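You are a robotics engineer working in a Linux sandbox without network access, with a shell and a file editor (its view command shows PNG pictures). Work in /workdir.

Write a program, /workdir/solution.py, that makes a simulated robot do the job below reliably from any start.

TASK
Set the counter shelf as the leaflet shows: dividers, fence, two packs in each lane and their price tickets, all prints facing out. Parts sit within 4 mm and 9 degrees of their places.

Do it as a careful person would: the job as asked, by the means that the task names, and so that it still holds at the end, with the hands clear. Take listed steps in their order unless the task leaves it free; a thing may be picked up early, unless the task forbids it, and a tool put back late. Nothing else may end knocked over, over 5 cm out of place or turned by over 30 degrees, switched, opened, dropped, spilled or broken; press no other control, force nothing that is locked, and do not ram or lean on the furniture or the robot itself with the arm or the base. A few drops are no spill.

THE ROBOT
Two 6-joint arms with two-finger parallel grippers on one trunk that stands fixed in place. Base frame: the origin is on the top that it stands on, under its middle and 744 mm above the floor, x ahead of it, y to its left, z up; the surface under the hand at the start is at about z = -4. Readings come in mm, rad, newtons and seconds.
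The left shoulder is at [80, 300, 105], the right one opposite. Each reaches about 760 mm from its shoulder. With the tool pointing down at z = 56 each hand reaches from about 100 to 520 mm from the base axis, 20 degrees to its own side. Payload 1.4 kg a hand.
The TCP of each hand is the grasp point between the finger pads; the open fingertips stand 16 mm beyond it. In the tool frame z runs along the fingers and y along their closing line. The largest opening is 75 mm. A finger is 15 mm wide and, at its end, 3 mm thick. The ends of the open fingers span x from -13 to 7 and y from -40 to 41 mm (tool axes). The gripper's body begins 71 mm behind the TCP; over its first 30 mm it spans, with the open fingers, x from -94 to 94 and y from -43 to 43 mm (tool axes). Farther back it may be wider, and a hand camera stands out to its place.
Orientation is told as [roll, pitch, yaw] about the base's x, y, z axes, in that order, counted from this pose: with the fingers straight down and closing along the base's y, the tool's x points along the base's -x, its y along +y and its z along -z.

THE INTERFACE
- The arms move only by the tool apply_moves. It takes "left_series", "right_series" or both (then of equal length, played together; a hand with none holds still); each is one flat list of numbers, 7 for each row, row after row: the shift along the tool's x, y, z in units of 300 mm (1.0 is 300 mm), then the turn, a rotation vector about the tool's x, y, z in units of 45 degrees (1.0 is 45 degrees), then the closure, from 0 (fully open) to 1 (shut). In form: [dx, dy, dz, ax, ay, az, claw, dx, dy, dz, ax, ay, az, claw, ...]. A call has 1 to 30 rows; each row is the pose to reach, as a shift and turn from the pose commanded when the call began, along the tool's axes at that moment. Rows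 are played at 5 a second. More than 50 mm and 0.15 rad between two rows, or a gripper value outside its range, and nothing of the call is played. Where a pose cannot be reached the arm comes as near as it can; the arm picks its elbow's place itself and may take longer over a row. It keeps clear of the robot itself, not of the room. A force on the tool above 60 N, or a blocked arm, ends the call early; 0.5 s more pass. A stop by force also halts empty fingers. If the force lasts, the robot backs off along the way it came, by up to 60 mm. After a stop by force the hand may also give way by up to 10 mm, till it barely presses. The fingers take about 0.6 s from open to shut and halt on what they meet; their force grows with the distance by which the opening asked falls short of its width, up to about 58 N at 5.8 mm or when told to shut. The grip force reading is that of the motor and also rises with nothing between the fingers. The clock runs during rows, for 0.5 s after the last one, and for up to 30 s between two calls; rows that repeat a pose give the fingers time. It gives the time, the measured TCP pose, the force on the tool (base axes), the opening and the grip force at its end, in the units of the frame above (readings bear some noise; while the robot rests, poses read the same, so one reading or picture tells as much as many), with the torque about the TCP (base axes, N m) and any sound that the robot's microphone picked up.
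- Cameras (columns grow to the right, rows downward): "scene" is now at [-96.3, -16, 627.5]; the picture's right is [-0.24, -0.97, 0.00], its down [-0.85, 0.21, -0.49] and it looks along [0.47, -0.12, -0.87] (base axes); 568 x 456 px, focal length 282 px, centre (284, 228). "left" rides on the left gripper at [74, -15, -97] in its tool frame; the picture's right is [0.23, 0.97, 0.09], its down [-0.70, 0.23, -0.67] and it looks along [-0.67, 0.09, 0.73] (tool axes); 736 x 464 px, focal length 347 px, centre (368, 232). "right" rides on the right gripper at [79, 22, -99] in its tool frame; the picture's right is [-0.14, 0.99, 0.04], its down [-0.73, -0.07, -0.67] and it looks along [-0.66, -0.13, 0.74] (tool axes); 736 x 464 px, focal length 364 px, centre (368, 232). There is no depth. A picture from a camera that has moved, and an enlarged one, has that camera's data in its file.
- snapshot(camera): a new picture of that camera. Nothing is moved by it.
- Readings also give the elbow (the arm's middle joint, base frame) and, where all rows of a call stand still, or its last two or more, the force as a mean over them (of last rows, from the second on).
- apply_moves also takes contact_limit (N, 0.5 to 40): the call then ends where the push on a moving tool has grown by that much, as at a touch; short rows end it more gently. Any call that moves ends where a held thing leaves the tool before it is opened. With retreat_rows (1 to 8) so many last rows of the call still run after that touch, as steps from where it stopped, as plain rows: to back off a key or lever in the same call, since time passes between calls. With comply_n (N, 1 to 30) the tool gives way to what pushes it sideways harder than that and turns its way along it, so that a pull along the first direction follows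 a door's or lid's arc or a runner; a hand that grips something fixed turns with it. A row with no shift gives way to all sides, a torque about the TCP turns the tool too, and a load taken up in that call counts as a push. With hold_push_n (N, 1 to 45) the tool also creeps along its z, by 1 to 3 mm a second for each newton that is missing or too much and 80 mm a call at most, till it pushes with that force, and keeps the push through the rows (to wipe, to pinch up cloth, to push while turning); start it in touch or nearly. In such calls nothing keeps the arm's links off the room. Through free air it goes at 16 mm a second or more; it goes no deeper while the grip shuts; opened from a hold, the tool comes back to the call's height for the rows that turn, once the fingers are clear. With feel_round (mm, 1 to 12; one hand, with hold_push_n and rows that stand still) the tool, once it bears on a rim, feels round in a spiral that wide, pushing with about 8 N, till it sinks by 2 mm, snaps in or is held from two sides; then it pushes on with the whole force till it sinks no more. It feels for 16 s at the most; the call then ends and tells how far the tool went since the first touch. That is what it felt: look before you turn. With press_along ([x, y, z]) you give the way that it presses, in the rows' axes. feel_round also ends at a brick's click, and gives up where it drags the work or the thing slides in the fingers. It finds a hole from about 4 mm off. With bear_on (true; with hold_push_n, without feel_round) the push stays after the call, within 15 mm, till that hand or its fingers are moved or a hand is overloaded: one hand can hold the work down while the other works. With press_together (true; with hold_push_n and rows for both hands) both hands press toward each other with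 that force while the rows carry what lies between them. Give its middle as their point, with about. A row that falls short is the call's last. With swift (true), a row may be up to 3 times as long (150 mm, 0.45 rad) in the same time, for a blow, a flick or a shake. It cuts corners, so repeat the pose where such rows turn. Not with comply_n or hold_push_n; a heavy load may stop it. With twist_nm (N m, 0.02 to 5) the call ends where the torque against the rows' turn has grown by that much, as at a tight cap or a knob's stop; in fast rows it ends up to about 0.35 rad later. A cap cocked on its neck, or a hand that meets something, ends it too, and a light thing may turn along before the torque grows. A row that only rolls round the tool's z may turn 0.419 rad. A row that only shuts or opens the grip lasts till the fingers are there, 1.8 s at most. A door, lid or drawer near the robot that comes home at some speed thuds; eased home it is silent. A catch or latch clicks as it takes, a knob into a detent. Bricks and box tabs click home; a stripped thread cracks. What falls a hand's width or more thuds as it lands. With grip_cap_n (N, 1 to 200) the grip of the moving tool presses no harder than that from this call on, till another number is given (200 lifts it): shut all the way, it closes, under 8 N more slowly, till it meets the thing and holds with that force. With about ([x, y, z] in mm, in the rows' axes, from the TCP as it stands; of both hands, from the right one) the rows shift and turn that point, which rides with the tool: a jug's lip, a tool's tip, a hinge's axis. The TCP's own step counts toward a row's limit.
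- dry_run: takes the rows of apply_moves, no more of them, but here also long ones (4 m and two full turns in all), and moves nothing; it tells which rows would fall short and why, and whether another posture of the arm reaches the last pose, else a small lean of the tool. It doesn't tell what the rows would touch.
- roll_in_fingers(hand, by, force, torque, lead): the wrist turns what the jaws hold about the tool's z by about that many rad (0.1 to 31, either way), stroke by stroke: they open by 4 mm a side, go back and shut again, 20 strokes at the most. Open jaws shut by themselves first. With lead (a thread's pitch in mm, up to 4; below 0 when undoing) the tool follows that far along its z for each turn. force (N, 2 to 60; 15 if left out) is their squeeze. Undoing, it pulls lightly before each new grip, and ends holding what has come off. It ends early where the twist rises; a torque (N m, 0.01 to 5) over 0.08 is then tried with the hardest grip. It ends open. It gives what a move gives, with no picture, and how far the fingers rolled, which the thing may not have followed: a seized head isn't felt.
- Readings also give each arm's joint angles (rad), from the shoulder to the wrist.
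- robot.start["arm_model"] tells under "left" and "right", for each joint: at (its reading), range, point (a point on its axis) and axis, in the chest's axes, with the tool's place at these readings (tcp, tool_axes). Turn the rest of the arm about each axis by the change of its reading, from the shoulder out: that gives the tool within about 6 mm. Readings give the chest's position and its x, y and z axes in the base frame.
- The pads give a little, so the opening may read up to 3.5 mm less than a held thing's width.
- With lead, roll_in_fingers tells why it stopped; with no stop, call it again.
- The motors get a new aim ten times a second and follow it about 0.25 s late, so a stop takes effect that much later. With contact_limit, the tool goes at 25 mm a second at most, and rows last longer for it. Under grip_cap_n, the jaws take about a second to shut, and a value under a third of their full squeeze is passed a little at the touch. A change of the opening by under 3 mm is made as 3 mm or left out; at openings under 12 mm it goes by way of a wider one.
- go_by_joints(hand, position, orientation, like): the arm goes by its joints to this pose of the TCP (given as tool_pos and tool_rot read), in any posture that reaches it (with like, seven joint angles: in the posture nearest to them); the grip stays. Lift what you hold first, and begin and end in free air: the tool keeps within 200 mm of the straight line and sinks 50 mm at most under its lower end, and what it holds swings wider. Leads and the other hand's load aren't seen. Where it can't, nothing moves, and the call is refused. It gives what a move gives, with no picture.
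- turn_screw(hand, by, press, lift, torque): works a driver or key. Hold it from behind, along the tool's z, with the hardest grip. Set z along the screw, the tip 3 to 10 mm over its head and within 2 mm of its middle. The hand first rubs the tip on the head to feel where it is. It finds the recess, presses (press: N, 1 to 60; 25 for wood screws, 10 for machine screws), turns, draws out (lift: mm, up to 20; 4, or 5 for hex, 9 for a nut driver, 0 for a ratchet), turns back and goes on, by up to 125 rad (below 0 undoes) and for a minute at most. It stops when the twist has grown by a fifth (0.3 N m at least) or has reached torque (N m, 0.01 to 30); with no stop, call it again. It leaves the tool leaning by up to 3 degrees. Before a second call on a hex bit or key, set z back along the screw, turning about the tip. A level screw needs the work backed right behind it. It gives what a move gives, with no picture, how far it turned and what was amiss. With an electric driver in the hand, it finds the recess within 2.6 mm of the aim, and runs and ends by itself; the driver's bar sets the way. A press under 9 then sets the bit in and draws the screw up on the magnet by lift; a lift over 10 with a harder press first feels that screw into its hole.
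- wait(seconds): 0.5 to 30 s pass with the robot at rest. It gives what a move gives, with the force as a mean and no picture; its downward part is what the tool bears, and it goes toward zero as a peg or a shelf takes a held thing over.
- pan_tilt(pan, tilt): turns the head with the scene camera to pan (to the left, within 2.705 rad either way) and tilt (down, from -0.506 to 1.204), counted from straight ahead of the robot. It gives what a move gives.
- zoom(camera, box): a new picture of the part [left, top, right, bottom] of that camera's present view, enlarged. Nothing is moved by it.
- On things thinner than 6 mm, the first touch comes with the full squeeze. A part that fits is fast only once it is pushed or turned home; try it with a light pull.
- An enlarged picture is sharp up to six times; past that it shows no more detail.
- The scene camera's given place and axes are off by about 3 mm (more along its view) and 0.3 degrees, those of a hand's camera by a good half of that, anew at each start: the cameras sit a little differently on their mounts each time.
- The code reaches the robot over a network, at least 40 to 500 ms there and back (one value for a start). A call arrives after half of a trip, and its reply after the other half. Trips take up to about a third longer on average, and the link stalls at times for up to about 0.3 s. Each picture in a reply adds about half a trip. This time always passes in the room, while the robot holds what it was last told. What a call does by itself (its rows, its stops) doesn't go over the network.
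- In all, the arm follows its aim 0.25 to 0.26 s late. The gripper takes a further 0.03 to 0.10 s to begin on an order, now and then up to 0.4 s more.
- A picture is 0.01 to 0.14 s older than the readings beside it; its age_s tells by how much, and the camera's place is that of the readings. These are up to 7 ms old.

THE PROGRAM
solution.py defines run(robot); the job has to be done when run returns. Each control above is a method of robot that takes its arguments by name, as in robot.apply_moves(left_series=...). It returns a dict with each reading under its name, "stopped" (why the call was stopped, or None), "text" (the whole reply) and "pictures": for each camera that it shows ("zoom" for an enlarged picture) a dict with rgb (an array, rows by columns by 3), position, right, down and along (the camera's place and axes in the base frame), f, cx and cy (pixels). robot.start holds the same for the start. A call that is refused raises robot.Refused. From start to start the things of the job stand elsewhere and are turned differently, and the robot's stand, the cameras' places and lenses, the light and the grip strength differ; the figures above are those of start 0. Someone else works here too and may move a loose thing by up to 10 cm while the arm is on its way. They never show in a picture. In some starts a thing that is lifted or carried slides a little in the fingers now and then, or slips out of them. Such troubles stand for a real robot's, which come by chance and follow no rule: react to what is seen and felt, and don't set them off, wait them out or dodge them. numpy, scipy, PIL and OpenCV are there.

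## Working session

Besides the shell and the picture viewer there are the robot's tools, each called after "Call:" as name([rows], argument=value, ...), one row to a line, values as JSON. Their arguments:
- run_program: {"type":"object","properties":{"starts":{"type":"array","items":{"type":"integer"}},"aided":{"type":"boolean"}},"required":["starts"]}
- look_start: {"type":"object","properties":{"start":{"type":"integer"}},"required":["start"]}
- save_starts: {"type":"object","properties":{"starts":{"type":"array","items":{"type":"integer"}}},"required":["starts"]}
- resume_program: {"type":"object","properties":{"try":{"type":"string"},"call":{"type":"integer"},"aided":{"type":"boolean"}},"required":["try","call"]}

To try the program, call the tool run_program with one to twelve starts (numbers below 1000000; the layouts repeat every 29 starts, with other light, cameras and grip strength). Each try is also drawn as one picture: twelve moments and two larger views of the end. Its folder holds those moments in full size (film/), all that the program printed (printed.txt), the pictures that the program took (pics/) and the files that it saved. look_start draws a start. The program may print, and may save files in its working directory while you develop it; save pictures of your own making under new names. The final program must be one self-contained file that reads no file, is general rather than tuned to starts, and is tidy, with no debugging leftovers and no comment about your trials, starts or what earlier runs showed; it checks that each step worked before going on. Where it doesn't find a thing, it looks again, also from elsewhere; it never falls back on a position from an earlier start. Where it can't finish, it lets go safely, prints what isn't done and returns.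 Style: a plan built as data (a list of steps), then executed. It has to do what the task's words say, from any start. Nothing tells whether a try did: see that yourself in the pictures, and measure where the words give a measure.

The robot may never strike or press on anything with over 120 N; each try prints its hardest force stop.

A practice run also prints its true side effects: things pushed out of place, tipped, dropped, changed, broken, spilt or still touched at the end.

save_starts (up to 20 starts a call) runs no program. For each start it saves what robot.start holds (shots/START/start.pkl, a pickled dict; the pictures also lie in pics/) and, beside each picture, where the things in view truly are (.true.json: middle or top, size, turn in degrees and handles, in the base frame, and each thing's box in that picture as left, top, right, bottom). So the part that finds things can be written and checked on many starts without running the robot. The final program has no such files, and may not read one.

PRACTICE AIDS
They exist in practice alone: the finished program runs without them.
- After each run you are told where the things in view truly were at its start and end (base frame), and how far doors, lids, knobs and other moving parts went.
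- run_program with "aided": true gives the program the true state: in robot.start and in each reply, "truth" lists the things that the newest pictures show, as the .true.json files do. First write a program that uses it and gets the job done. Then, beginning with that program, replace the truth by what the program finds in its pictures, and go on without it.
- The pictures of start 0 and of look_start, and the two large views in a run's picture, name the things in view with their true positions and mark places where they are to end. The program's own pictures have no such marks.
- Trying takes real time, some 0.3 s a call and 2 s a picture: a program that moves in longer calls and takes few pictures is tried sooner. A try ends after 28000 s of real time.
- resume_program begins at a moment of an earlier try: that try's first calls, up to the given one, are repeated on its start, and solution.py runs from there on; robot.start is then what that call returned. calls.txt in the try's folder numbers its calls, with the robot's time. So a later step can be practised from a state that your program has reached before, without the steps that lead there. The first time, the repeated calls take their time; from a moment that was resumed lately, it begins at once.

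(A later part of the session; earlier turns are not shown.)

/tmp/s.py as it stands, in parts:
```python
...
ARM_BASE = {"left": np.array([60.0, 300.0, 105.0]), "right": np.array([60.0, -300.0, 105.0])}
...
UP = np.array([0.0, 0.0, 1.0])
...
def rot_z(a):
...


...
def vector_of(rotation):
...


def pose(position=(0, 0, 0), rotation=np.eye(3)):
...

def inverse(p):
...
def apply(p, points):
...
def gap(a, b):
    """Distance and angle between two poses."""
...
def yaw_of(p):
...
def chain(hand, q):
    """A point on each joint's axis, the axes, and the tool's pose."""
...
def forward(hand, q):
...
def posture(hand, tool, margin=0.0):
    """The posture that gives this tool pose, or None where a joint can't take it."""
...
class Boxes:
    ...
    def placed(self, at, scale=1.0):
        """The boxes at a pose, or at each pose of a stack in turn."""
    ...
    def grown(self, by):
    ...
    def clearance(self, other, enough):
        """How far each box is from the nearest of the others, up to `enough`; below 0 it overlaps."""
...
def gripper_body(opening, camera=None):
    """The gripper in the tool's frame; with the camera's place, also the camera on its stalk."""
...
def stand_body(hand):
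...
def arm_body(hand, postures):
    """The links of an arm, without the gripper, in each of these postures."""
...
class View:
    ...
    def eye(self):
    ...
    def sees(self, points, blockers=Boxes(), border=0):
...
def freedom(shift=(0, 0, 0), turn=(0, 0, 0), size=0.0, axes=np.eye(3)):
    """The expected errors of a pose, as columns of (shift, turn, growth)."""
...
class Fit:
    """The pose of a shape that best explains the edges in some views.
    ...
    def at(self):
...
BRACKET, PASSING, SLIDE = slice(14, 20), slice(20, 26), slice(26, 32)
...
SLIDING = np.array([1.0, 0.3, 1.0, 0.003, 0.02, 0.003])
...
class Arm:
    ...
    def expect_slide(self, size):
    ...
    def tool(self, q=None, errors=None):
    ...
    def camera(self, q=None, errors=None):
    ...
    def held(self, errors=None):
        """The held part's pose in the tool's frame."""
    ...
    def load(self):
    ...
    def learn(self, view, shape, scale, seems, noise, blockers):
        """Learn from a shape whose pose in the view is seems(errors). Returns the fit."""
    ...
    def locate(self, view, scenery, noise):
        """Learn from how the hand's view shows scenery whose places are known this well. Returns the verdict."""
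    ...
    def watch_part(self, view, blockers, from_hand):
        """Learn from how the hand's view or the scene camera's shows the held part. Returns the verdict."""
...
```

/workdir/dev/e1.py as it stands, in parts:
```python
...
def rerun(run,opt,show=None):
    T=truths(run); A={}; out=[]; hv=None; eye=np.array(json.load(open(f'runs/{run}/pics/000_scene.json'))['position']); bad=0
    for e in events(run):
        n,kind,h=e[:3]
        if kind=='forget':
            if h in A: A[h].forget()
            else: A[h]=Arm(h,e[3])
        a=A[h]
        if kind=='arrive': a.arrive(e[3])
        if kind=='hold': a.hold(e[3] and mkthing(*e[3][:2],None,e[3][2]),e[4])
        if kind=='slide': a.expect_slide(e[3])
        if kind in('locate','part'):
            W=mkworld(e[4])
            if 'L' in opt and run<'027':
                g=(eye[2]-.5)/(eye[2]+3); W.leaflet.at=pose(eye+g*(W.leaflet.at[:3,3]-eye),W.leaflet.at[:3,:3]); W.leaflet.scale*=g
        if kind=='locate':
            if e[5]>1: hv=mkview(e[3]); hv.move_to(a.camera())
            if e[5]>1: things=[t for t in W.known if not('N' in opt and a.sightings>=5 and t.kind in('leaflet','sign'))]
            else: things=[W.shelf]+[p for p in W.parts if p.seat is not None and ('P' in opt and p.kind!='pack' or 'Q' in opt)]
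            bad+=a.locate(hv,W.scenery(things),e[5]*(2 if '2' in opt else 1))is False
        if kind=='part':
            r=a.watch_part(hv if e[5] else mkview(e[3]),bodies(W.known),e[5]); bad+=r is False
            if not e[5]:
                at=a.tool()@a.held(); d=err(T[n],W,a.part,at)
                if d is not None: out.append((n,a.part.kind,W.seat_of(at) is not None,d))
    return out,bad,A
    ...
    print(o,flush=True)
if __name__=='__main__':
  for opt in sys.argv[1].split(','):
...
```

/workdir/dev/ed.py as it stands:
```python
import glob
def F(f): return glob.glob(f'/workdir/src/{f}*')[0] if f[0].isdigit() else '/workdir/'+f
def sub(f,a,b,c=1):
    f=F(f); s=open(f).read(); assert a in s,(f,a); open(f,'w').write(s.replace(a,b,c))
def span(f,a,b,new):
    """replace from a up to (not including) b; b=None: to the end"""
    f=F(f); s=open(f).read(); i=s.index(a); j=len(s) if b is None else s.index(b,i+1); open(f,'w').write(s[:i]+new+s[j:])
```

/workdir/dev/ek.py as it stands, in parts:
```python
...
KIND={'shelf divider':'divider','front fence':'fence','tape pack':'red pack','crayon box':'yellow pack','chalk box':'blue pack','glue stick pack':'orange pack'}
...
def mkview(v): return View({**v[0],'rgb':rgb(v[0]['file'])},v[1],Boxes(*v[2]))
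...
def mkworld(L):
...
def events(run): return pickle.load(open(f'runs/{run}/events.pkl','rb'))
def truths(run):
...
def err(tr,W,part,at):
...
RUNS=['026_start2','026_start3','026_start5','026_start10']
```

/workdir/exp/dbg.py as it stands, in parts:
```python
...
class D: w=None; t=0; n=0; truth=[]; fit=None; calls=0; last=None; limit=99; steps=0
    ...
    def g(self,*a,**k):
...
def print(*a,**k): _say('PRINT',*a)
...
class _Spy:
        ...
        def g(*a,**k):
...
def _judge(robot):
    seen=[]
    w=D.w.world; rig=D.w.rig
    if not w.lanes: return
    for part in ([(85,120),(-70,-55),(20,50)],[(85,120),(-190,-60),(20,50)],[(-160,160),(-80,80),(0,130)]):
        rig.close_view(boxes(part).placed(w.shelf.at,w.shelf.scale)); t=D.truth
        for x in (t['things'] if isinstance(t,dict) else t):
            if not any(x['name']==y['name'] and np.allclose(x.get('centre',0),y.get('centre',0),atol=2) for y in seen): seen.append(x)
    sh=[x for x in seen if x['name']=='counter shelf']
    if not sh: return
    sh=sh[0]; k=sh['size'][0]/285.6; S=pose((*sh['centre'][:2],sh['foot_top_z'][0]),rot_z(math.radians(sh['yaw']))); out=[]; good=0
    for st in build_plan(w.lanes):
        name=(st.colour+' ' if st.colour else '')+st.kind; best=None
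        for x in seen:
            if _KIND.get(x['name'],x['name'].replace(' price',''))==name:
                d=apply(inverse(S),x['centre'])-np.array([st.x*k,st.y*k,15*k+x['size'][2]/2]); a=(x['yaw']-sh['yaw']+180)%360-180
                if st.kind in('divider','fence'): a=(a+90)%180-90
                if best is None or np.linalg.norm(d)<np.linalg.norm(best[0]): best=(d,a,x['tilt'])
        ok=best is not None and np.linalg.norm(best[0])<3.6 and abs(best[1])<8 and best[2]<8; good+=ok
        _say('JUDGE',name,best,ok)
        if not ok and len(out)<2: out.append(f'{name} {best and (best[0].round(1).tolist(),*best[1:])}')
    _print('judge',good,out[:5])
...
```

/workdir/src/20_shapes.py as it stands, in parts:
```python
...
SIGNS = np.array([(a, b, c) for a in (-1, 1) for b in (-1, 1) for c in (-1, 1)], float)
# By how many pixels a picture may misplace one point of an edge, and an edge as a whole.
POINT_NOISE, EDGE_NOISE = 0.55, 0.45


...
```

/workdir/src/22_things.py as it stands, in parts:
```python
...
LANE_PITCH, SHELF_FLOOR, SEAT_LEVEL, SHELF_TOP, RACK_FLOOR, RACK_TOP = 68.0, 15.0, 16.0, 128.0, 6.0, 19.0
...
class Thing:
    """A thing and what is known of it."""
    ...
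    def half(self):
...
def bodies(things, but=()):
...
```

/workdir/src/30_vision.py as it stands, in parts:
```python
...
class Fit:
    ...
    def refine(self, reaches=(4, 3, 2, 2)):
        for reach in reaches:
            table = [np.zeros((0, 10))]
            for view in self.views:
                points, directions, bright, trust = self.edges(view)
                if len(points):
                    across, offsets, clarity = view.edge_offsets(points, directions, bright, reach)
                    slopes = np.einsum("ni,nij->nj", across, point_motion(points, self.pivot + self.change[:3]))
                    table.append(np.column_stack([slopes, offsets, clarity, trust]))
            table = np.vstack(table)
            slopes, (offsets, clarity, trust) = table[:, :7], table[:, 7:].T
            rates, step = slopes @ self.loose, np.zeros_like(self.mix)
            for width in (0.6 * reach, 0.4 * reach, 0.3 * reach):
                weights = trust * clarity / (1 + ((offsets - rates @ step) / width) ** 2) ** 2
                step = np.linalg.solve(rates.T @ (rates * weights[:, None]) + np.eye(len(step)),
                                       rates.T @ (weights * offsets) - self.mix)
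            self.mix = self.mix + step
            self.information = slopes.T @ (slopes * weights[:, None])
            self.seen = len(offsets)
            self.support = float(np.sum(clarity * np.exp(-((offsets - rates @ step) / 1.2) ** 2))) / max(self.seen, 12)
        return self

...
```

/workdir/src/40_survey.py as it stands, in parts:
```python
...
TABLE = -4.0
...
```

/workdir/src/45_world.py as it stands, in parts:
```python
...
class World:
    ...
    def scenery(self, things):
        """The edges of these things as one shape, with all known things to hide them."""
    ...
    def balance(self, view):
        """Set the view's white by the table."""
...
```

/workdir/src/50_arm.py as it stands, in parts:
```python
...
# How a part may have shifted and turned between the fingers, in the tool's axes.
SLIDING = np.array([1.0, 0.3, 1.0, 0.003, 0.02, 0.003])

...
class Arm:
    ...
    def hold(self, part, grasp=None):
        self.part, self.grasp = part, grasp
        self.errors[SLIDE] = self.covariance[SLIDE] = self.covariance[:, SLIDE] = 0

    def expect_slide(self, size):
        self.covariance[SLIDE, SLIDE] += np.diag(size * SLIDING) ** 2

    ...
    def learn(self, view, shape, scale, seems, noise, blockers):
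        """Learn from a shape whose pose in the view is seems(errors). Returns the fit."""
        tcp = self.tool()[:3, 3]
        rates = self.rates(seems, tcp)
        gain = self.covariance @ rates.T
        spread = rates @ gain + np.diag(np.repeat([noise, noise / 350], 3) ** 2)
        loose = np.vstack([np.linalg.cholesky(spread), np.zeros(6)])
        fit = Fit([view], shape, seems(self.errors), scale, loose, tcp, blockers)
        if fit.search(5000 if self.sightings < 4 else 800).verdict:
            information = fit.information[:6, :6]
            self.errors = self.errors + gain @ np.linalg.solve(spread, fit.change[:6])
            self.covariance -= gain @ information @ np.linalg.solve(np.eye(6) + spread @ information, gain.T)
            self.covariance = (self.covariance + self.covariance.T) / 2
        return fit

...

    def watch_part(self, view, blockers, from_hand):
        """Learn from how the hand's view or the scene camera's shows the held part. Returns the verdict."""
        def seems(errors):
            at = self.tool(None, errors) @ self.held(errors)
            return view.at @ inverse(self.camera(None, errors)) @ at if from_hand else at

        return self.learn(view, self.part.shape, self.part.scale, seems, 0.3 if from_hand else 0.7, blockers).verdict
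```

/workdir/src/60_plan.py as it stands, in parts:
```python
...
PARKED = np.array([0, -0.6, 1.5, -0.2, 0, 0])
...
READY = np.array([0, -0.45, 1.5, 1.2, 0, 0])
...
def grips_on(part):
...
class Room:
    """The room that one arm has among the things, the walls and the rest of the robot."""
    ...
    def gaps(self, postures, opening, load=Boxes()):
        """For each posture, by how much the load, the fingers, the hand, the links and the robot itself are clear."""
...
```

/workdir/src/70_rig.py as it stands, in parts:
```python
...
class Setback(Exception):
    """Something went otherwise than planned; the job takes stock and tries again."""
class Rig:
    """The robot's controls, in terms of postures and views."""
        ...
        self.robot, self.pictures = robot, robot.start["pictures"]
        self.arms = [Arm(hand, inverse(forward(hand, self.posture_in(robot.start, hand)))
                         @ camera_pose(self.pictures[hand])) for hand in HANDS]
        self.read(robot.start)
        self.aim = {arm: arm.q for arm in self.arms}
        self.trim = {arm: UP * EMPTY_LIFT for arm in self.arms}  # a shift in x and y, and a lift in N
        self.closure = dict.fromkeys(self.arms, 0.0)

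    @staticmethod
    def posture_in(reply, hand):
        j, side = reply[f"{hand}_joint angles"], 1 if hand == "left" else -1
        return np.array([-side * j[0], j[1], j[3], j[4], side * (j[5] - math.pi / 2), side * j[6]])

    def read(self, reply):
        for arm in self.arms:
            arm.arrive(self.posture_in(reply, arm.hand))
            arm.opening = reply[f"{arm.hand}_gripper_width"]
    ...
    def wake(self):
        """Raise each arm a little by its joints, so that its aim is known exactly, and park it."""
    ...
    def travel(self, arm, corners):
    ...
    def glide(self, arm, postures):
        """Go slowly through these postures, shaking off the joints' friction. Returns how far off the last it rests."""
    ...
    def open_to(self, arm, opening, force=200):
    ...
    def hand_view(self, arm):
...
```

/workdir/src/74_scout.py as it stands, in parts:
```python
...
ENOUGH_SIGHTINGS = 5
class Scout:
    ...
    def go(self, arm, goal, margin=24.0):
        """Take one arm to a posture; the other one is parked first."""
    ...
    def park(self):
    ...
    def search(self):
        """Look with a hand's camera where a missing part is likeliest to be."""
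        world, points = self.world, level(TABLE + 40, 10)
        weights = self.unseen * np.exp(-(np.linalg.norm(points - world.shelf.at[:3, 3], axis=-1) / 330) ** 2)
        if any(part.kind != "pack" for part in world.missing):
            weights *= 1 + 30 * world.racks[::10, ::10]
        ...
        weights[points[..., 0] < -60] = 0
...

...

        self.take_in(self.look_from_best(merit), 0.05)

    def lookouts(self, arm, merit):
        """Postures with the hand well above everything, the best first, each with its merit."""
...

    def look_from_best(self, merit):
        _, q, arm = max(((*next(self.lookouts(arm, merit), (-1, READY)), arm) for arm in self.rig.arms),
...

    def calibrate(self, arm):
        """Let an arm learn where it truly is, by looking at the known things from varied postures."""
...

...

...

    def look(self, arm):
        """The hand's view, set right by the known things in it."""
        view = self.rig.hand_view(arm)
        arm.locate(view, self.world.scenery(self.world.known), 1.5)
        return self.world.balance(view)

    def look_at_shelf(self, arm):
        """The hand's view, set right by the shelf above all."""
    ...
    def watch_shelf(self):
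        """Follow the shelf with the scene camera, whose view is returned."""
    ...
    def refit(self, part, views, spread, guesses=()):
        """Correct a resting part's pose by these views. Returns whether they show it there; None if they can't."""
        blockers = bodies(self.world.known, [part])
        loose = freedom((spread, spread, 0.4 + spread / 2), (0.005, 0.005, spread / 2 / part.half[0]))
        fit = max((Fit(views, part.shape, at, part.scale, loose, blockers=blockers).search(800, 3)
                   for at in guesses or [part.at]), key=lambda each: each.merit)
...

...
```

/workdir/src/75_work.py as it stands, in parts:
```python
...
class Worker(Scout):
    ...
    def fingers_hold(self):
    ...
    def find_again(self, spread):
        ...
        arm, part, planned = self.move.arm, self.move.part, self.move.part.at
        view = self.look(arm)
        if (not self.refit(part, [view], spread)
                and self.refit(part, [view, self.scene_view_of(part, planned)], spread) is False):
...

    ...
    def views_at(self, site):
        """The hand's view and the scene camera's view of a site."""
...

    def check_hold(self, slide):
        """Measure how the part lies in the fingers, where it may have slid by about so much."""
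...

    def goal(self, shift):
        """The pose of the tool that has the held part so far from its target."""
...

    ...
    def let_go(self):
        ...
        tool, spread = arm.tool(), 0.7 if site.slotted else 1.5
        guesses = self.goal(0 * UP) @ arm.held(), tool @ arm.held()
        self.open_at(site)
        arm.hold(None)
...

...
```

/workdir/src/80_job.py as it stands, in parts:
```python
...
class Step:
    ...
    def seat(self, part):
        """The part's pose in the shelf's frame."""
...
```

View /workdir/v/a.png

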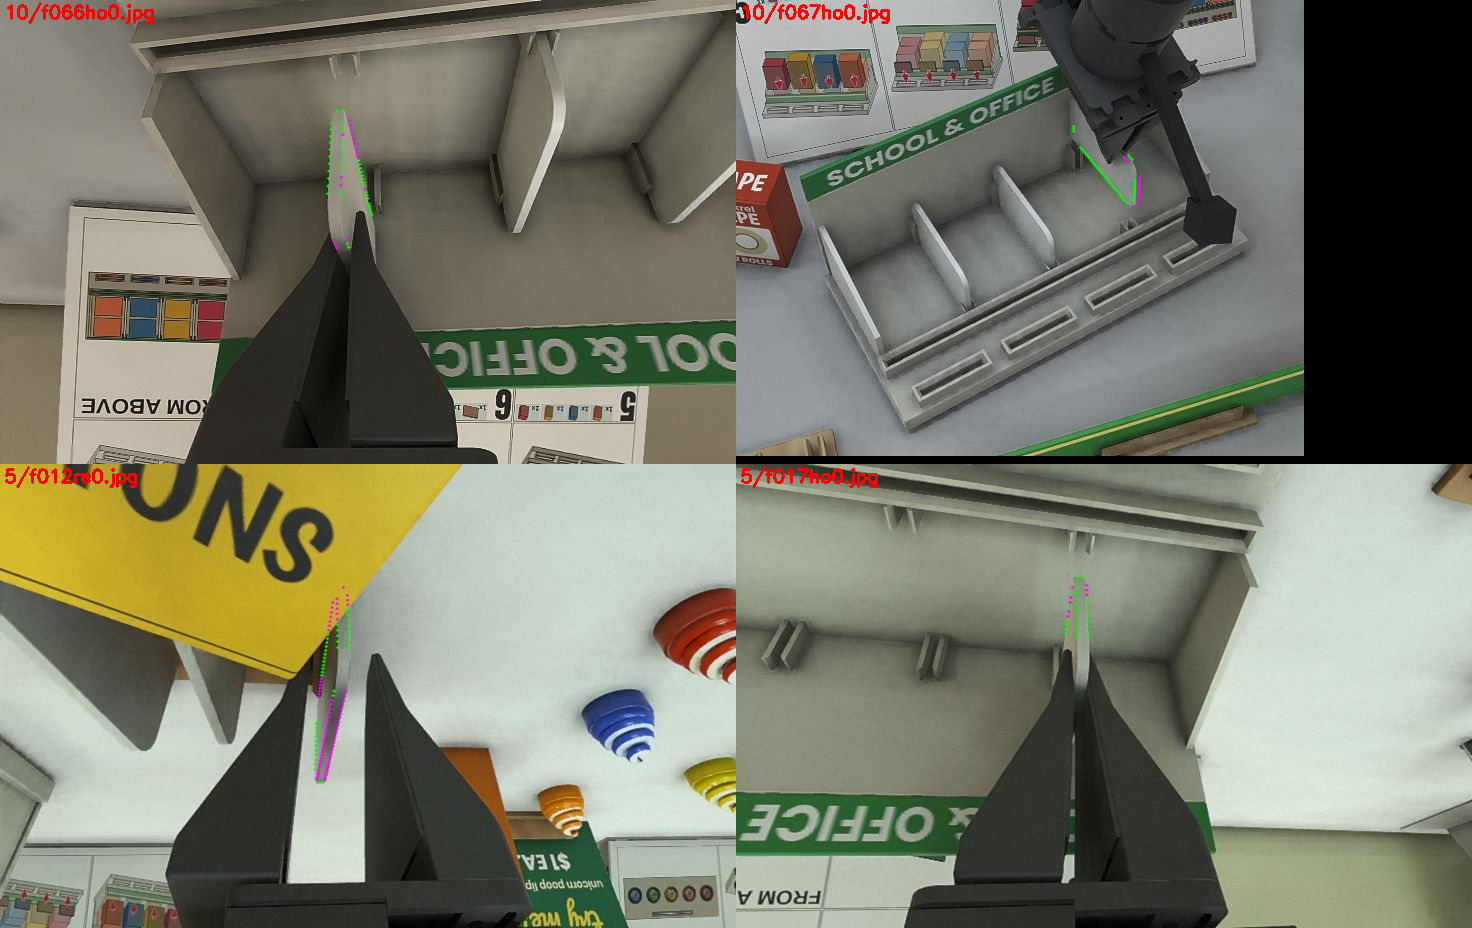

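```bash
cd /workdir && PYTHONPATH=dev python - <<'EOF'
from ed import *
sub('20','''# By how many pixels a picture may misplace one point of an edge, and an edge as a whole.
POINT_NOISE, EDGE_NOISE = 0.55, 0.45
''','''# By how many pixels a picture may misplace one point of an edge, and an edge as a whole; by how many mm a shape may.
POINT_NOISE, EDGE_NOISE, SHAPE_NOISE = 0.55, 0.4, 0.3
''')
sub('30','''                    table.append(np.column_stack([slopes, offsets, clarity, trust]))
''','''                    trust = trust / (1 + np.sum((across * SHAPE_NOISE / EDGE_NOISE) ** 2, axis=1))
                    table.append(np.column_stack([slopes, offsets, clarity, trust]))
''')
sub('50','SLIDING = np.array([1.0, 0.3, 1.0, 0.003, 0.02, 0.003])','SLIDING = np.r_[np.zeros(26), 1.0, 0.3, 1.0, 0.003, 0.02, 0.003]')
span('50','    def expect_slide','    @staticmethod','')
sub('50','''        self.errors[SLIDE] = self.covariance[SLIDE] = self.covariance[:, SLIDE] = 0
''','''        self.errors[SLIDE] = self.covariance[SLIDE] = self.covariance[:, SLIDE] = 0
        self.covariance += np.diag(0.8 * SLIDING) ** 2
''')
sub('50','''            self.covariance -= gain @ information @ np.linalg.solve(np.eye(6) + spread @ information, gain.T)
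            self.covariance = (self.covariance + self.covariance.T) / 2
''','''            learnt = gain @ information @ np.linalg.solve(np.eye(6) + spread @ information, gain.T)
            self.covariance = self.covariance - (learnt + learnt.T) / 2
''')
span('50','    def watch_part',None,'''    def watch_part(self, hand_view, scene_view, blockers):
        """Learn from how the views show the held part, which now and then slides far. Returns their verdicts."""
        def in_scene(errors):
            return self.tool(None, errors) @ self.held(errors)

        def in_hand(errors):
            return hand_view.at @ inverse(self.camera(None, errors)) @ in_scene(errors)

        errors, covariance, outcomes = self.errors, self.covariance, []
        for slide, rarity in ((0.3, 0.0), (4.0, 0.12)):
            self.errors, self.covariance = errors, covariance + np.diag(slide * SLIDING) ** 2
            fits = [self.learn(view, self.part.shape, self.part.scale, seems, noise, blockers)
                    for view, seems, noise in ((hand_view, in_hand, 0.3), (scene_view, in_scene, 0.6))]
            support = sum(fit.support * fit.seen for fit in fits) / (sum(fit.seen for fit in fits) + 20)
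            outcomes.append((support - rarity, self.errors, self.covariance, fits))
        _, self.errors, self.covariance, fits = max(outcomes, key=lambda each: each[0])
        return [fit.verdict for fit in fits]
''')
span('75','    def check_hold','    def goal','''    def check_hold(self):
        """Measure where the held part is."""
        arm, views = self.move.arm, self.views_at(self.move.target)
        verdicts = arm.watch_part(*views, bodies(self.world.known))
        if not self.fingers_hold() or (False in verdicts and True not in verdicts):
            raise Setback(f"the {arm.part} is not seen in the fingers")

''')
import re
s=open(F('75')).read(); s=re.sub(r'check_hold\([0-9.]+\)','check_hold()',s); open(F('75'),'w').write(s)
sub('dev/e1.py',"        if kind=='slide': a.expect_slide(e[3])\n","        if kind=='slide': size=e[3]\n")
span('dev/e1.py',"        if kind=='part':\n","                at=a.tool()","""        if kind=='part' and size<5:
            if not e[5]:
                before=a.held(); r=a.watch_part(hv,mkview(e[3]),bodies(W.known)); bad+=False in r
                if gap(before,a.held())[0]>2.5: print('  slid',n,a.part,(a.held()-before)[:3,3])
""")
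EOF
export OMP_NUM_THREADS=1 OPENBLAS_NUM_THREADS=1; time (python dev/e1.py LN >/tmp/a 2>&1 & python dev/e1.py LNP > /tmp/b 2>&1; wait; cat /tmp/a /tmp/b)
cat > dev/b3.py <<'EOF'
from ek import *
for run in sys.argv[1:] or RUNS:
    T=truths(run); e=next(e for e in events(run) if e[1]=='locate'); W=mkworld(e[4]); o=[]
    tr=T[min(n for n in T if len(T[n][1])>12)]; sh=tr[0]; k=sh['size'][0]/285.6; eye=np.array(json.load(open(f'runs/{run}/pics/000_scene.json'))['position']); g=(eye[2]-sh['foot_top_z'][0])/(eye[2]-TABLE)
    for p in W.parts:
        c=[x for x in tr[1] if 'centre' in x and KIND.get(x['name'],x['name'].replace(' price',''))==str(p)]
        if not c: continue
        m=eye+g*(p.at[:3,3]-eye); x=min(c,key=lambda x:np.linalg.norm(x['centre']-m)); a=(math.degrees(yaw_of(p.at))-x['yaw']+90*(p.kind=='divider')+90)%180-90
        if np.linalg.norm(x['centre']-m)>8 or abs(a)>2: o.append(f"{p} {(m-x['centre']).round()} {a:.0f}")
    print(run,len(W.parts),o)
EOF
python dev/b3.py
```

```text
  slid 321 yellow pack [2.08 0.19 4.  ]
LN 2 bad0 lean[-10, -14] pack rms[0.4 0.7 1.2] max[0.8 1.6 4.8] plate rms[0.7 0.6 0.9] max[2.4 1.4 2.7] tablez rms[0.2] max[0.5]
  slid 290 blue pack [-0.89  0.11  7.85]
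  slid 321 blue pack [4.27 0.15 6.43]
  slid 416 orange pack [1.28 0.08 4.03]
  slid 594 orange pack [2.5  0.14 3.75]
LN 3 bad2 lean[-3, -11] pack rms[0.4 0.7 0.5] max[0.9 2.1 1.2] plate rms[0.4 0.4 0.5] max[1.  1.1 1. ] tablez rms[1.] max[1.7]
LN 5 bad2 lean[-11, -7] pack rms[0.5 0.7 0.6] max[1.9 2.  1.6] plate rms[0.4 0.9 0.9] max[0.9 2.5 2.6] tablez rms[0.7] max[1.4]
LN 10 bad5 lean[-6, -4] pack rms[0.6 0.6 0.5] max[1.8 1.6 1.1] plate rms[0.6 0.5 0.6] max[1.3 1.1 1.3] tablez rms[0.5] max[0.9]
  slid 321 yellow pack [2.06 0.17 4.02]
LNP 2 bad0 lean[-10, -14] pack rms[0.4 0.7 1.2] max[0.8 1.6 4.8] plate rms[0.6 0.6 1. ] max[1.5 1.4 2.7] tablez rms[0.2] max[0.5]
  slid 290 blue pack [-0.9   0.1   7.86]
  slid 321 blue pack [4.11 0.14 6.33]
  slid 416 orange pack [1.21 0.03 4.06]
  slid 594 orange pack [2.51 0.14 3.75]
LNP 3 bad1 lean[-3, -11] pack rms[0.4 0.7 0.5] max[0.9 2.2 1.2] plate rms[0.5 0.5 0.4] max[1.  1.2 1. ] tablez rms[1.] max[1.8]
LNP 5 bad2 lean[-11, -6] pack rms[0.5 0.7 0.5] max[1.6 1.9 1.3] plate rms[0.4 0.9 0.9] max[0.8 2.5 2.6] tablez rms[0.7] max[1.4]
LNP 10 bad5 lean[-6, -4] pack rms[0.6 0.6 0.5] max[1.4 1.4 1.1] plate rms[0.6 0.5 0.6] max[1.3 1.4 1.3] tablez rms[0.6] max[0.9]
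026_start2 16 []
026_start3 16 ['orange pack [ 1.  9. -0.] -1', 'yellow pack [ 4.  8. -0.] -0', 'orange pack [ 5.  7. -0.] 0', 'red ticket [2. 8. 0.] -1', 'yellow ticket [2. 8. 0.] -0']
026_start5 16 ['divider [2. 8. 0.] 0', 'divider [1. 9. 1.] 0', 'orange pack [ 3. 11.  0.] -0', 'yellow pack [8. 6. 0.] -0', 'orange pack [6. 6. 0.] 0', 'blue pack [6. 8. 0.] 1']
026_start10 16 ['yellow pack [-177. -164.   -0.] 30']
real	1m42.139s
user	3m19.680s
sys	0m1.438s
```

```bash
cd /workdir && PYTHONPATH=dev python - <<'EOF'
from ed import *
sub('74','''        view = self.rig.hand_view(arm)
        arm.locate(view, self.world.scenery(self.world.known), 1.5)
        return self.world.balance(view)
''','''        view, world = self.rig.hand_view(arm), self.world
        things = [thing for thing in world.known if arm.sightings < ENOUGH_SIGHTINGS or thing is not world.leaflet]
        arm.locate(view, world.scenery(things), 1.5)
        return world.balance(view)
''')
sub('74','''        view = self.look(arm)
        if arm.locate(view, self.world.scenery([self.world.shelf]), 0.3) is False:''','''        view, world = self.look(arm), self.world
        slotted = [part for part in world.parts if part.seat is not None and part.kind != "pack"]
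        if arm.locate(view, world.scenery([world.shelf, *slotted]), 0.3) is False:''')
EOF
cat > dev/b4.py <<'EOF'
from ek import *
for run in sys.argv[1:] or RUNS:
    T=truths(run); R={}; last=0
    for e in events(run):
        if e[1]=='part' and not e[5] and e[0]>last+12:
            last=e[0]; W=mkworld(e[4]); v=mkview(e[3])
            for p in W.parts:
                if p.kind=='pack' and p.seat is not None:
                    at=p.at.copy(); at[2,3]=TABLE+SEAT_LEVEL*p.scale+p.half[2]; at=pose(at[:3,3],rot_z(yaw_of(at)))
                    f=Fit([v],p.shape,at,p.scale,freedom((2,2,.2),(0,0,.02)),blockers=bodies(W.known,[p])).search(400,2)
                    d=err(T[e[0]],W,p,f.at)
                    if d is not None and f.seen>100 and f.support>.5: R.setdefault((str(p),int(p.seat[1,3]>20)),[]).append([*err(T[e[0]],W,p,p.at)[:2],*d[:2]])
    print(run)
    for k,v in R.items(): print('  ',k,len(v),np.mean(v,0).round(1),np.std(v,0)[2:].round(1))
EOF
python dev/b4.py
```

```text
026_start2
   ('blue pack', 0) 7 [ 0.1 -0.4  0.2 -0.1] [0.  0.2]
   ('orange pack', 0) 6 [-0.1 -0.1 -0.2 -0.3] [0.  0.1]
   ('yellow pack', 0) 4 [ 0.1 -0.3  0.3 -0.3] [0. 0.]
026_start3
   ('red pack', 1) 14 [0.2 2.5 0.  0.6] [0.1 0.1]
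   ('blue pack', 1) 5 [-0.3  0.4 -0.2  0.1] [0.1 0.1]
   ('orange pack', 1) 5 [-0.2 -0.8  0.  -0.4] [0.1 0.1]
   ('yellow pack', 1) 7 [ 0.  -0.3  0.1 -0.1] [0. 0.]
   ('red pack', 0) 9 [-0.3  0.  -0.4 -0.2] [0. 0.]
   ('blue pack', 0) 3 [ 0.  -0.2  0.4  0. ] [0. 0.]
   ('orange pack', 0) 1 [-0.9 -0.  -0.5  0.2] [0. 0.]
   ('yellow pack', 0) 3 [-0.4 -0.3 -0.2 -0.1] [0. 0.]
026_start5
   ('red pack', 1) 8 [-0.1  0.8 -0.2  0.5] [0.1 0. ]
   ('blue pack', 1) 9 [0.7 0.5 0.6 0.3] [0.1 0.2]
   ('orange pack', 1) 6 [ 0.1 -0.4  0.2  0.2] [0.  0.1]
   ('yellow pack', 1) 8 [ 0.5 -0.3  0.1  0.3] [0.2 0.5]
   ('red pack', 0) 6 [-0.3  0.1 -0.5  0.1] [0.  0.4]
   ('blue pack', 0) 4 [-0.2 -0.9 -0.3 -0.5] [0. 0.]
   ('yellow pack', 0) 2 [ 0.4 -1.5  0.4 -0.7] [0.  0.1]
   ('orange pack', 0) 1 [ 0.2 -0.2  0.5 -0.2] [0. 0.]
026_start10
   ('red pack', 1) 14 [-0.4 -0.  -0.7 -0.2] [0.1 0.1]
   ('blue pack', 1) 6 [-1.   0.  -0.9 -0.2] [0. 0.]
   ('orange pack', 1) 5 [-0.9 -0.6 -0.6 -0.4] [0.  0.1]
   ('red pack', 0) 8 [-1.3 -0.1 -1.4  0.1] [0.  0.1]
   ('yellow pack', 1) 6 [-0.4  0.6 -0.7  0.3] [0.  0.1]
   ('blue pack', 0) 3 [-0.8 -0.4 -0.8 -0.3] [0. 0.]
   ('orange pack', 0) 2 [-1.2 -1.  -0.9 -0.8] [0. 0.]
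   ('yellow pack', 0) 2 [-0.9  0.3 -1.   0.2] [0.  0.1]
```

```bash
cd /workdir && PYTHONPATH=dev python - <<'EOF'
from ed import *
sub('74','''        loose = freedom((spread, spread, 0.4 + spread / 2), (0.005, 0.005, spread / 2 / part.half[0]))
''','''        rise = 0.3 + spread / 2 * (part.seat is None)
        loose = freedom((spread, spread, rise), (0.005, 0.005, spread / 2 / part.half[0]))
''')
sub('75','''        guesses = self.goal(0 * UP) @ arm.held(), tool @ arm.held()
''','''        guesses = [self.goal(0 * UP) @ arm.held()] + site.slotted * [tool @ arm.held()]
''')
open(F('74'),'a').write('''
    def review(self):
        """Measure anew where the parts in the shelf are, from above and with the scene camera."""
        world, shelf = self.world, self.world.shelf
        points, blockers = apply(shelf.at, shelf.shape.rows[::12, :3] * shelf.scale), bodies(world.known).grown(-1)

        def merit(view):
            return view.sees(points, blockers, 20).mean() ** 2 / np.linalg.norm(view.eye - shelf.at[:3, 3])

        views = [self.look_at_shelf(self.go_to_lookout(merit))]
        self.park()
        views.append(world.balance(self.watch_shelf()))
        for part in world.parts:
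            if part.seat is not None:
                self.refit(part, views, 2.0 if part.kind == "pack" else 0.5)
''')
span('74','    def look_from_best','    def calibrate','''    def go_to_lookout(self, merit):
        """Take the arm that can have the best view to where it has it. Returns that arm."""
        _, q, arm = max(((*next(self.lookouts(arm, merit), (-1, READY)), arm) for arm in self.rig.arms),
                        key=lambda each: each[0])
        self.calibrate(arm)
        self.go(arm, q)
        return arm

''')
s=open(F('74')).read().replace('self.look_from_best(merit)','self.look(self.go_to_lookout(merit))'); open(F('74'),'w').write(s)
EOF
cat dev/mk.sh; ls exp; cat > exp/e20.py <<'EOF'

import pickle
def run(robot):
    rig=Rig(robot); rig.wake(); arm=rig.arms[1]; rig.travel(arm,[PARKED,READY]); rig.open_to(arm,14)
    W=World(); rnd=np.random.default_rng(1); out=[]; room=Room(W,arm); n=0
    while len(out)<420:
        pack=len(out)>=280
        if len(out)==280 and not n: rig.open_to(arm,50); n=1
        a=rnd.uniform(-1,1); r=rnd.uniform(70,125)
        p=Thing('pack','yellow') if pack else Thing('ticket','red')
        at=pose((60+r*math.cos(a),-300+r*math.sin(a),40 if pack else 17+rnd.uniform(0,40)),rot_z(a+math.pi/2+rnd.uniform(-1,1)*(3 if pack else .6)))
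        G=grips_on(p); g=G[rnd.integers(len(G))]; q=posture('right',at@g.tool,.03)
        if q is None: continue
        own=room.gaps([q],arm.opening)[0,4]
        if not -25<own<8: continue
        via=q.copy(); via[1:4]=(0.25,1.6,1.1); rows=[]
        for w in [*np.linspace(READY,via,3)[1:],*np.linspace(via,q,4)[1:]]:
            step=inverse(forward('right',rig.aim[arm]))@forward('right',w); rows+=[*step[:3,3]/300,*vector_of(step[:3,:3])*4/math.pi,rig.closure[arm]]
        try: t=robot.dry_run(right_series=list(map(float,rows)))['text']
        except robot.Refused as e: t='REF '+str(e)
        out.append((q,arm.opening,own,t))
    pickle.dump((arm.mount,out),open('dry.pkl','wb'))
EOF
dev/mk.sh e20
```

```text
#!/bin/bash
cd /workdir; cat src/00_head.py src/10_kin.py exp/base.py exp/$1.py > solution.py
base.py
dbg.py
e1.py
e2.py
e3.py
e4.py
e5.py
e6.py
```

Call:
run_program(starts=[0], aided=true)

```text
start 0: the program crashed; ended at 0 s after 0 calls; force stops 0; side effects: none; picture: runs/027_start0/film.png
truly, at the start (base frame, mm): counter shelf middle [297.0, -155.0, 56.0], turned 176.0 degrees; shelf divider middle [192.0, 202.0, 23.0], turned -93.0 degrees; shelf divider middle [203.0, 166.0, 23.0], turned -94.0 degrees; shelf divider middle [196.0, 133.0, 23.0], turned -89.0 degrees; front fence middle [140.0, -96.0, 17.0], turned -94.0 degrees; tape pack middle [251.0, -270.0, 33.0], turned 116.0 degrees; tape pack middle [66.0, 111.0, 33.0], turned 29.0 degrees; crayon box middle [-25.0, -228.0, 40.0], turned 33.0 degrees; crayon box middle [410.0, -415.0, 40.0], turned 101.0 degrees; yellow price ticket middle [147.0, -311.0, 17.0], turned -98.0 degrees; chalk box middle [231.0, 269.0, 36.0], turned -44.0 degrees; chalk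 box middle [66.0, -142.0, 36.0], turned 41.0 degrees; glue stick pack middle [293.0, 123.0, 38.0], turned 116.0 degrees; glue stick pack middle [198.0, -506.0, 38.0], turned 161.0 degrees; orange price ticket middle [176.0, -322.0, 17.0], turned 86.0 degrees; tester sign middle [433.0, 383.0, 53.0], turned -94.0 degrees
truly, at the end (base frame, mm): counter shelf middle [297.0, -155.0, 56.0], turned 176.0 degrees; shelf divider middle [192.0, 202.0, 23.0], turned -93.0 degrees; shelf divider middle [203.0, 166.0, 23.0], turned -94.0 degrees; shelf divider middle [196.0, 133.0, 23.0], turned -89.0 degrees; front fence middle [140.0, -96.0, 17.0], turned -94.0 degrees; tape pack middle [251.0, -270.0, 33.0], turned 116.0 degrees; tape pack middle [66.0, 111.0, 33.0], turned 29.0 degrees; crayon box middle [-25.0, -228.0, 40.0], turned 33.0 degrees; crayon box middle [410.0, -415.0, 40.0], turned 101.0 degrees; yellow price ticket middle [147.0, -311.0, 17.0], turned -98.0 degrees; chalk box middle [231.0, 269.0, 36.0], turned -44.0 degrees; chalk box middle [66.0, -142.0, 36.0], turned 41.0 degrees; glue stick pack middle [293.0, 123.0, 38.0], turned 116.0 degrees; glue stick pack middle [198.0, -506.0, 38.0], turned 161.0 degrees; orange price ticket middle [176.0, -322.0, 17.0], turned 86.0 degrees; tester sign middle [433.0, 383.0, 53.0], turned -94.0 degrees
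Traceback (most recent call last):
  File "solution.py", line 220, in run
    rig=Rig(robot); rig.wake(); arm=rig.arms[1]; rig.travel(arm,[PARKED,READY]); rig.open_to(arm,14)
        ^^^
NameError: name 'Rig' is not defined
```

```bash
cd /workdir && printf '#!/bin/bash\ncd /workdir; cat src/*.py exp/$1.py > solution.py; python -c "import solution"\n' > dev/mk.sh && dev/mk.sh e20
```

```text
(no output)
```

Call:
run_program(starts=[0], aided=true)

```text
start 0: the program ran to its end; ended at 113 s after 427 calls; force stops 0; side effects: none; picture: runs/028_start0/film.png
truly, at the start (base frame, mm): counter shelf middle [297.0, -155.0, 56.0], turned 176.0 degrees; shelf divider middle [192.0, 202.0, 23.0], turned -93.0 degrees; shelf divider middle [203.0, 166.0, 23.0], turned -94.0 degrees; shelf divider middle [196.0, 133.0, 23.0], turned -89.0 degrees; front fence middle [140.0, -96.0, 17.0], turned -94.0 degrees; tape pack middle [251.0, -270.0, 33.0], turned 116.0 degrees; tape pack middle [66.0, 111.0, 33.0], turned 29.0 degrees; crayon box middle [-25.0, -228.0, 40.0], turned 33.0 degrees; crayon box middle [410.0, -415.0, 40.0], turned 101.0 degrees; yellow price ticket middle [147.0, -311.0, 17.0], turned -98.0 degrees; chalk box middle [231.0, 269.0, 36.0], turned -44.0 degrees; chalk box middle [66.0, -142.0, 36.0], turned 41.0 degrees; glue stick pack middle [293.0, 123.0, 38.0], turned 116.0 degrees; glue stick pack middle [198.0, -506.0, 38.0], turned 161.0 degrees; orange price ticket middle [176.0, -322.0, 17.0], turned 86.0 degrees; tester sign middle [433.0, 383.0, 53.0], turned -94.0 degrees
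truly, at the end (base frame, mm): counter shelf middle [297.0, -155.0, 56.0], turned 176.0 degrees; shelf divider middle [192.0, 202.0, 23.0], turned -93.0 degrees; shelf divider middle [203.0, 166.0, 23.0], turned -94.0 degrees; shelf divider middle [196.0, 133.0, 23.0], turned -89.0 degrees; front fence middle [140.0, -96.0, 17.0], turned -94.0 degrees; tape pack middle [251.0, -270.0, 33.0], turned 116.0 degrees; tape pack middle [66.0, 111.0, 33.0], turned 29.0 degrees; red price ticket middle [170.0, -397.0, 17.0], turned -94.0 degrees; crayon box middle [-25.0, -228.0, 40.0], turned 33.0 degrees; crayon box middle [410.0, -415.0, 40.0], turned 101.0 degrees; yellow price ticket middle [147.0, -311.0, 17.0], turned -98.0 degrees; chalk box middle [231.0, 269.0, 36.0], turned -44.0 degrees; chalk box middle [66.0, -142.0, 36.0], turned 41.0 degrees; glue stick pack middle [293.0, 123.0, 38.0], turned 116.0 degrees; glue stick pack middle [198.0, -506.0, 38.0], turned 161.0 degrees; orange price ticket middle [176.0, -322.0, 17.0], turned 86.0 degrees
```

```bash
cd /workdir && cat > dev/d20.py <<'EOF'
from lib import *
import re,pickle,collections
mount,O=pickle.load(open(sorted(glob.glob('runs/*/dry.pkl'))[-1],'rb'))
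if __name__=='__main__':
    C=collections.Counter(re.sub(r'[-\d.]+','#',o[3])[:260] for o in O)
    for k,v in C.most_common(5): print(v,k)
    print([o[3] for o in O if o[2]<-20][0][:600])
EOF
python dev/d20.py
```

```text
305 every row is in reach
79 right hand would fall short: row # (row #: the arm would meet the robot's body; short by # mm and # rad; no clear posture reaches the last pose from here; it does with the tool turned by [#, #, #] rad about the base axes)
23 right hand would fall short: row # (row #: the arm would meet the robot's body; short by # mm and # rad; no clear posture reaches the last pose from here)
4 right hand would fall short: row #, #, #, # (row #: the arm would meet the robot's body; short by # mm and # rad; no clear posture reaches the last pose from here)
3 right hand would fall short: row #, #, #, # (row #: the arm would meet the robot's body; short by # mm and # rad; no clear posture reaches the last pose from here; it does with the tool turned by [#, #, #] rad about the base axes)
every row is in reach
```

```bash
cd /workdir && cat > dev/d21.py <<'EOF'
from d20 import *
ok=np.array(['every' in o[3] for o in O]); own=np.array([o[2] for o in O]); pk=np.array([o[1]>30 for o in O])
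for m in (~pk,pk): print([(a,f'{ok[m&(own>=a)&(own<a+4)].sum()}/{(m&(own>=a)&(own<a+4)).sum()}') for a in range(-24,8,4)])
Fe=[]
for q,op,_,t in O:
    j,_,tool=chain('right',q); G=gripper_body(op,mount[:3,3]).placed(tool); A=stand_body('right')+arm_body('right',q)[:4]
    Fe.append([[G[s].clearance(A[k:k+1],60).min() for k in range(4)] for s in (slice(0,12),slice(12,18),slice(18,19),slice(19,20),slice(20,21),slice(21,23))])
Fe=np.array(Fe); print('min clearance among ok (rows tips,finger bases,rail,slider,motor,cam; cols stand,base,shoulder,upper)'); print(Fe[ok].min(0).round())
hub=np.array([(chain('right',o[0])[0][4]-ARM_BASE['right'])@rot_z(o[0][0])[:,0] for o in O]); print('hub',hub[ok].min())
f=Fe.reshape(len(O),-1); lim=f[ok].min(0); ex=f-lim
for k in set(ex[~ok].argmin(1)):
    m=ex.argmin(1)==k; print(divmod(int(k),4),'bad',np.sort(f[m&~ok,k])[::-1][:12].round(),'ok',np.sort(f[m&ok,k])[:12].round())
EOF
python dev/d21.py | sed -E 's/ +/ /g'
```

```text
[(-24, '17/41'), (-20, '23/43'), (-16, '36/45'), (-12, '30/41'), (-8, '36/37'), (-4, '28/29'), (0, '21/22'), (4, '12/12')]
[(-24, '4/22'), (-20, '13/20'), (-16, '21/25'), (-12, '13/16'), (-8, '20/22'), (-4, '14/15'), (0, '12/13'), (4, '4/4')]
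min clearance among ok (rows tips,finger bases,rail,slider,motor,cam; cols stand,base,shoulder,upper)
[[ 11. -0. -3. 27.]
 [ 8. 6. -8. 20.]
 [ 15. 17. -8. 10.]
 [ 19. 21. -7. 19.]
 [ 37. 39. 8. 34.]
 [ 39. 26. -9. -15.]]
hub 86.58563700624826
(0, 0) bad [26. 26. 21. 19. 18. 15. 13. 12. 11. 10. 10. 9.] ok [11. 12. 13. 14. 15. 15. 16. 16. 17. 17. 18. 19.]
(0, 2) bad [13. 9. 8. 6. 6. 5. 1. -1. -1. -2. -2. -2.] ok [-3. -3. -2. -2. -1. 0. 1. 2. 2. 3. 3. 3.]
(0, 3) bad [41.] ok [33. 34. 36. 37. 39. 40. 40. 42. 45. 46. 47. 47.]
(1, 0) bad [14. 11. 5.] ok [ 8. 8. 9. 12. 15. 16. 19.]
(1, 2) bad [ 3. -2. -3. -6. -6. -6. -7. -7. -8.] ok [-8. -8. -7. -5. -2. -2. -1. -1. 1. 1. 2. 3.]
(1, 3) bad [21. 21.] ok [20. 22. 22. 23. 24. 24. 25. 25. 26. 27. 28. 28.]
(2, 2) bad [ 2. 1. -2. -3. -4. -5. -5. -6. -6. -7. -7. -9.] ok [-8. -6. -6. -6. -6. -6. -5. -5. -5. -4. -3. -2.]
(3, 0) bad [18. 3.] ok [29. 30. 32.]
(3, 2) bad [-8. -9. -9.] ok [-6. 0. 3. 4. 11. 12. 12. 12.]
(3, 3) bad [28. 27. 23. 22. 18. 10.] ok [20. 22. 26. 32. 33. 34. 34. 36. 38. 38.]
(4, 2) bad [21. 12. 12. 12. 10. 9. 8. 6. 6.] ok [ 8. 12. 12. 12. 15. 15. 15. 16. 17. 18. 21. 22.]
(4, 3) bad [39. 35. 34. 32.] ok [36. 40. 41. 44. 45. 47. 48. 48. 49. 49. 50. 50.]
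(5, 2) bad [ -3. -16.] ok [-9. -9. -6. -3. 4. 7. 11.]
(5, 3) bad [ -3. -9. -10. -13. -13. -14. -15. -16. -16. -18. -19. -20.] ok [-15. -14. -13. -11. -10. -10. -9. -9. -8. -7. -7. -7.]
```

```bash
cd /workdir && grep -rl "short" runs/0[01]*/printed.txt runs/02*/log.txt 2>/dev/null | head; grep -rh "short" runs/0[01]*/printed.txt 2>/dev/null | grep -v would | cut -c1-400 | head -3; python - <<'EOF'
import pickle,collections,re
C=collections.Counter()
for s in (2,3,5,10):
    f=open(f'/workdir/runs/026_start{s}/replies.pkl','rb')
    try:
        while 1:
            r=pickle.load(f); C[(r[1],re.sub(r'[-\d.]+','#',' | '.join(l for l in r[3]['text'].splitlines() if not re.match('left_|right_|chest|head|time',l)))[:200])]+=1
    except EOFError: pass
for k,v in C.most_common(12): print(v,k)
EOF
```

```text
runs/004_start16/printed.txt
1022 ('apply_moves', "right joints allow a turn about the tool's z of: [#, #]")
809 ('zoom', '# times; it has an f, cx and cy of its own')
799 ('snapshot', 'taken')
462 ('apply_moves', "left joints allow a turn about the tool's z of: [#, #]")
8 ('go_by_joints', '')
1 ('apply_moves', "right joints allow a turn about the tool's z of: [#, #] | stopped in row # (right hand): the held thing left the tool; the commanded pose is now the measured one")
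```

```bash
cd /workdir && python - <<'EOF' > /tmp/q.txt
import sys; sys.path.insert(0,'dev')
from d20 import *
c=[o for o in O[280:] if 'row 5 (' in o[3] and float(re.search(r'short by ([\d.]+)',o[3]).group(1))>6]
print(c[0][0].round(3).tolist())
EOF
cat > exp/e21.py <<EOF

def run(robot):
    np.set_printoptions(precision=3,suppress=True)
    rig=Rig(robot); rig.wake(); arm=rig.arms[1]; rig.travel(arm,[PARKED,READY]); rig.open_to(arm,50)
    q=np.array($(cat /tmp/q.txt)); via=q.copy(); via[1:4]=(0.25,1.6,1.1)
    rd=rig.read
    def read(r):
        print([l for l in r['text'].splitlines() if not l.startswith(('left_','right_','chest','head','time','right joints'))],r['stopped']); return rd(r)
    rig.read=read
    rig.travel(arm,[READY,via]); print(rig.glide(arm,[via]))
    rig.travel(arm,[via,q]); print(arm.q-q,(arm.tool()-arm.tool(q))[:3,3])
    rig.travel(arm,[q,via]); print(rig.glide(arm,[via]),arm.q-via)
    robot.pan_tilt(pan=2.6,tilt=-.5)
EOF
dev/mk.sh e21
```

```text
(no output)
```

Call:
run_program(starts=[5], aided=true)

```text
start 5: the program ran to its end; ended at 30 s after 12 calls; force stops 0; side effects: none; picture: runs/029_start5/film.png
truly, at the start (base frame, mm): counter shelf middle [372.0, 165.0, 58.0], turned -89.0 degrees; shelf divider middle [286.0, 426.0, 23.0], turned -95.0 degrees; shelf divider middle [252.0, 388.0, 23.0], turned -89.0 degrees; shelf divider middle [257.0, 352.0, 23.0], turned -82.0 degrees; front fence middle [225.0, 125.0, 17.0], turned -93.0 degrees; tape pack middle [329.0, -282.0, 33.0], turned 137.0 degrees; tape pack middle [107.0, -5.0, 33.0], turned -57.0 degrees; red price ticket middle [268.0, -98.0, 17.0], turned -93.0 degrees; crayon box middle [169.0, 406.0, 41.0], turned 61.0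 degrees; crayon box middle [515.0, -240.0, 41.0], turned -140.0 degrees; yellow price ticket middle [254.0, -186.0, 17.0], turned -87.0 degrees; chalk box middle [173.0, 229.0, 37.0], turned -3.0 degrees; chalk box middle [491.0, 68.0, 37.0], turned -170.0 degrees; blue price ticket middle [232.0, -93.0, 17.0], turned -100.0 degrees; glue stick pack middle [403.0, 512.0, 39.0], turned -1.0 degrees; glue stick pack middle [482.0, -161.0, 39.0], turned 156.0 degrees
truly, at the end (base frame, mm): counter shelf middle [372.0, 165.0, 58.0], turned -89.0 degrees; tape pack middle [329.0, -282.0, 33.0], turned 137.0 degrees; crayon box middle [515.0, -240.0, 41.0], turned -140.0 degrees; chalk box middle [491.0, 68.0, 37.0], turned -170.0 degrees; glue stick pack middle [403.0, 512.0, 39.0], turned -1.0 degrees; glue stick pack middle [482.0, -161.0, 39.0], turned 156.0 degrees; leaflet middle [633.0, 118.0, 119.0], turned -94.0 degrees
[] None
[] None
[ 0.067 -0.504 -0.108]
["right hand out of reach, approached as far as the arm can: row 8 (row 8: the arm would meet the robot's body; short by 10.0 mm and 0.0 rad)"] None
[ 0.     0.031 -0.039 -0.016  0.002  0.001] [11.37   5.012  6.285]
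[] None
[] None
[7.202 3.232 3.731] [ 0.     0.028 -0.05   0.019  0.002  0.003]
```

```bash
cd /workdir && python - <<'EOF' > /tmp/q.txt
import sys; sys.path.insert(0,'dev')
from d20 import *
print([(o[0].round(4).tolist(),o[1],'every' in o[3]) for o in O[::3]])
EOF
cat > exp/e21.py <<EOF

def run(robot):
    import collections,re
    rig=Rig(robot); rig.wake(); arm=rig.arms[1]; C=collections.Counter()
    for q,op,ok in $(cat /tmp/q.txt):
        step=inverse(forward('right',rig.aim[arm]))@forward('right',np.array(q)); t=[]
        for c in (1-op/75,0):
            t.append(robot.dry_run(right_series=list(map(float,[*step[:3,3]/300,*vector_of(step[:3,:3])*4/math.pi,c])))['text'])
        C[ok,t[0]==t[1],re.sub(r'[-\d.]+','#',t[0].split('; it does')[0])[-110:]]+=1
    for k,v in C.most_common(): print(v,k)
    robot.pan_tilt(pan=2.6,tilt=-.5)
EOF
dev/mk.sh e21
```

```text
(no output)
```

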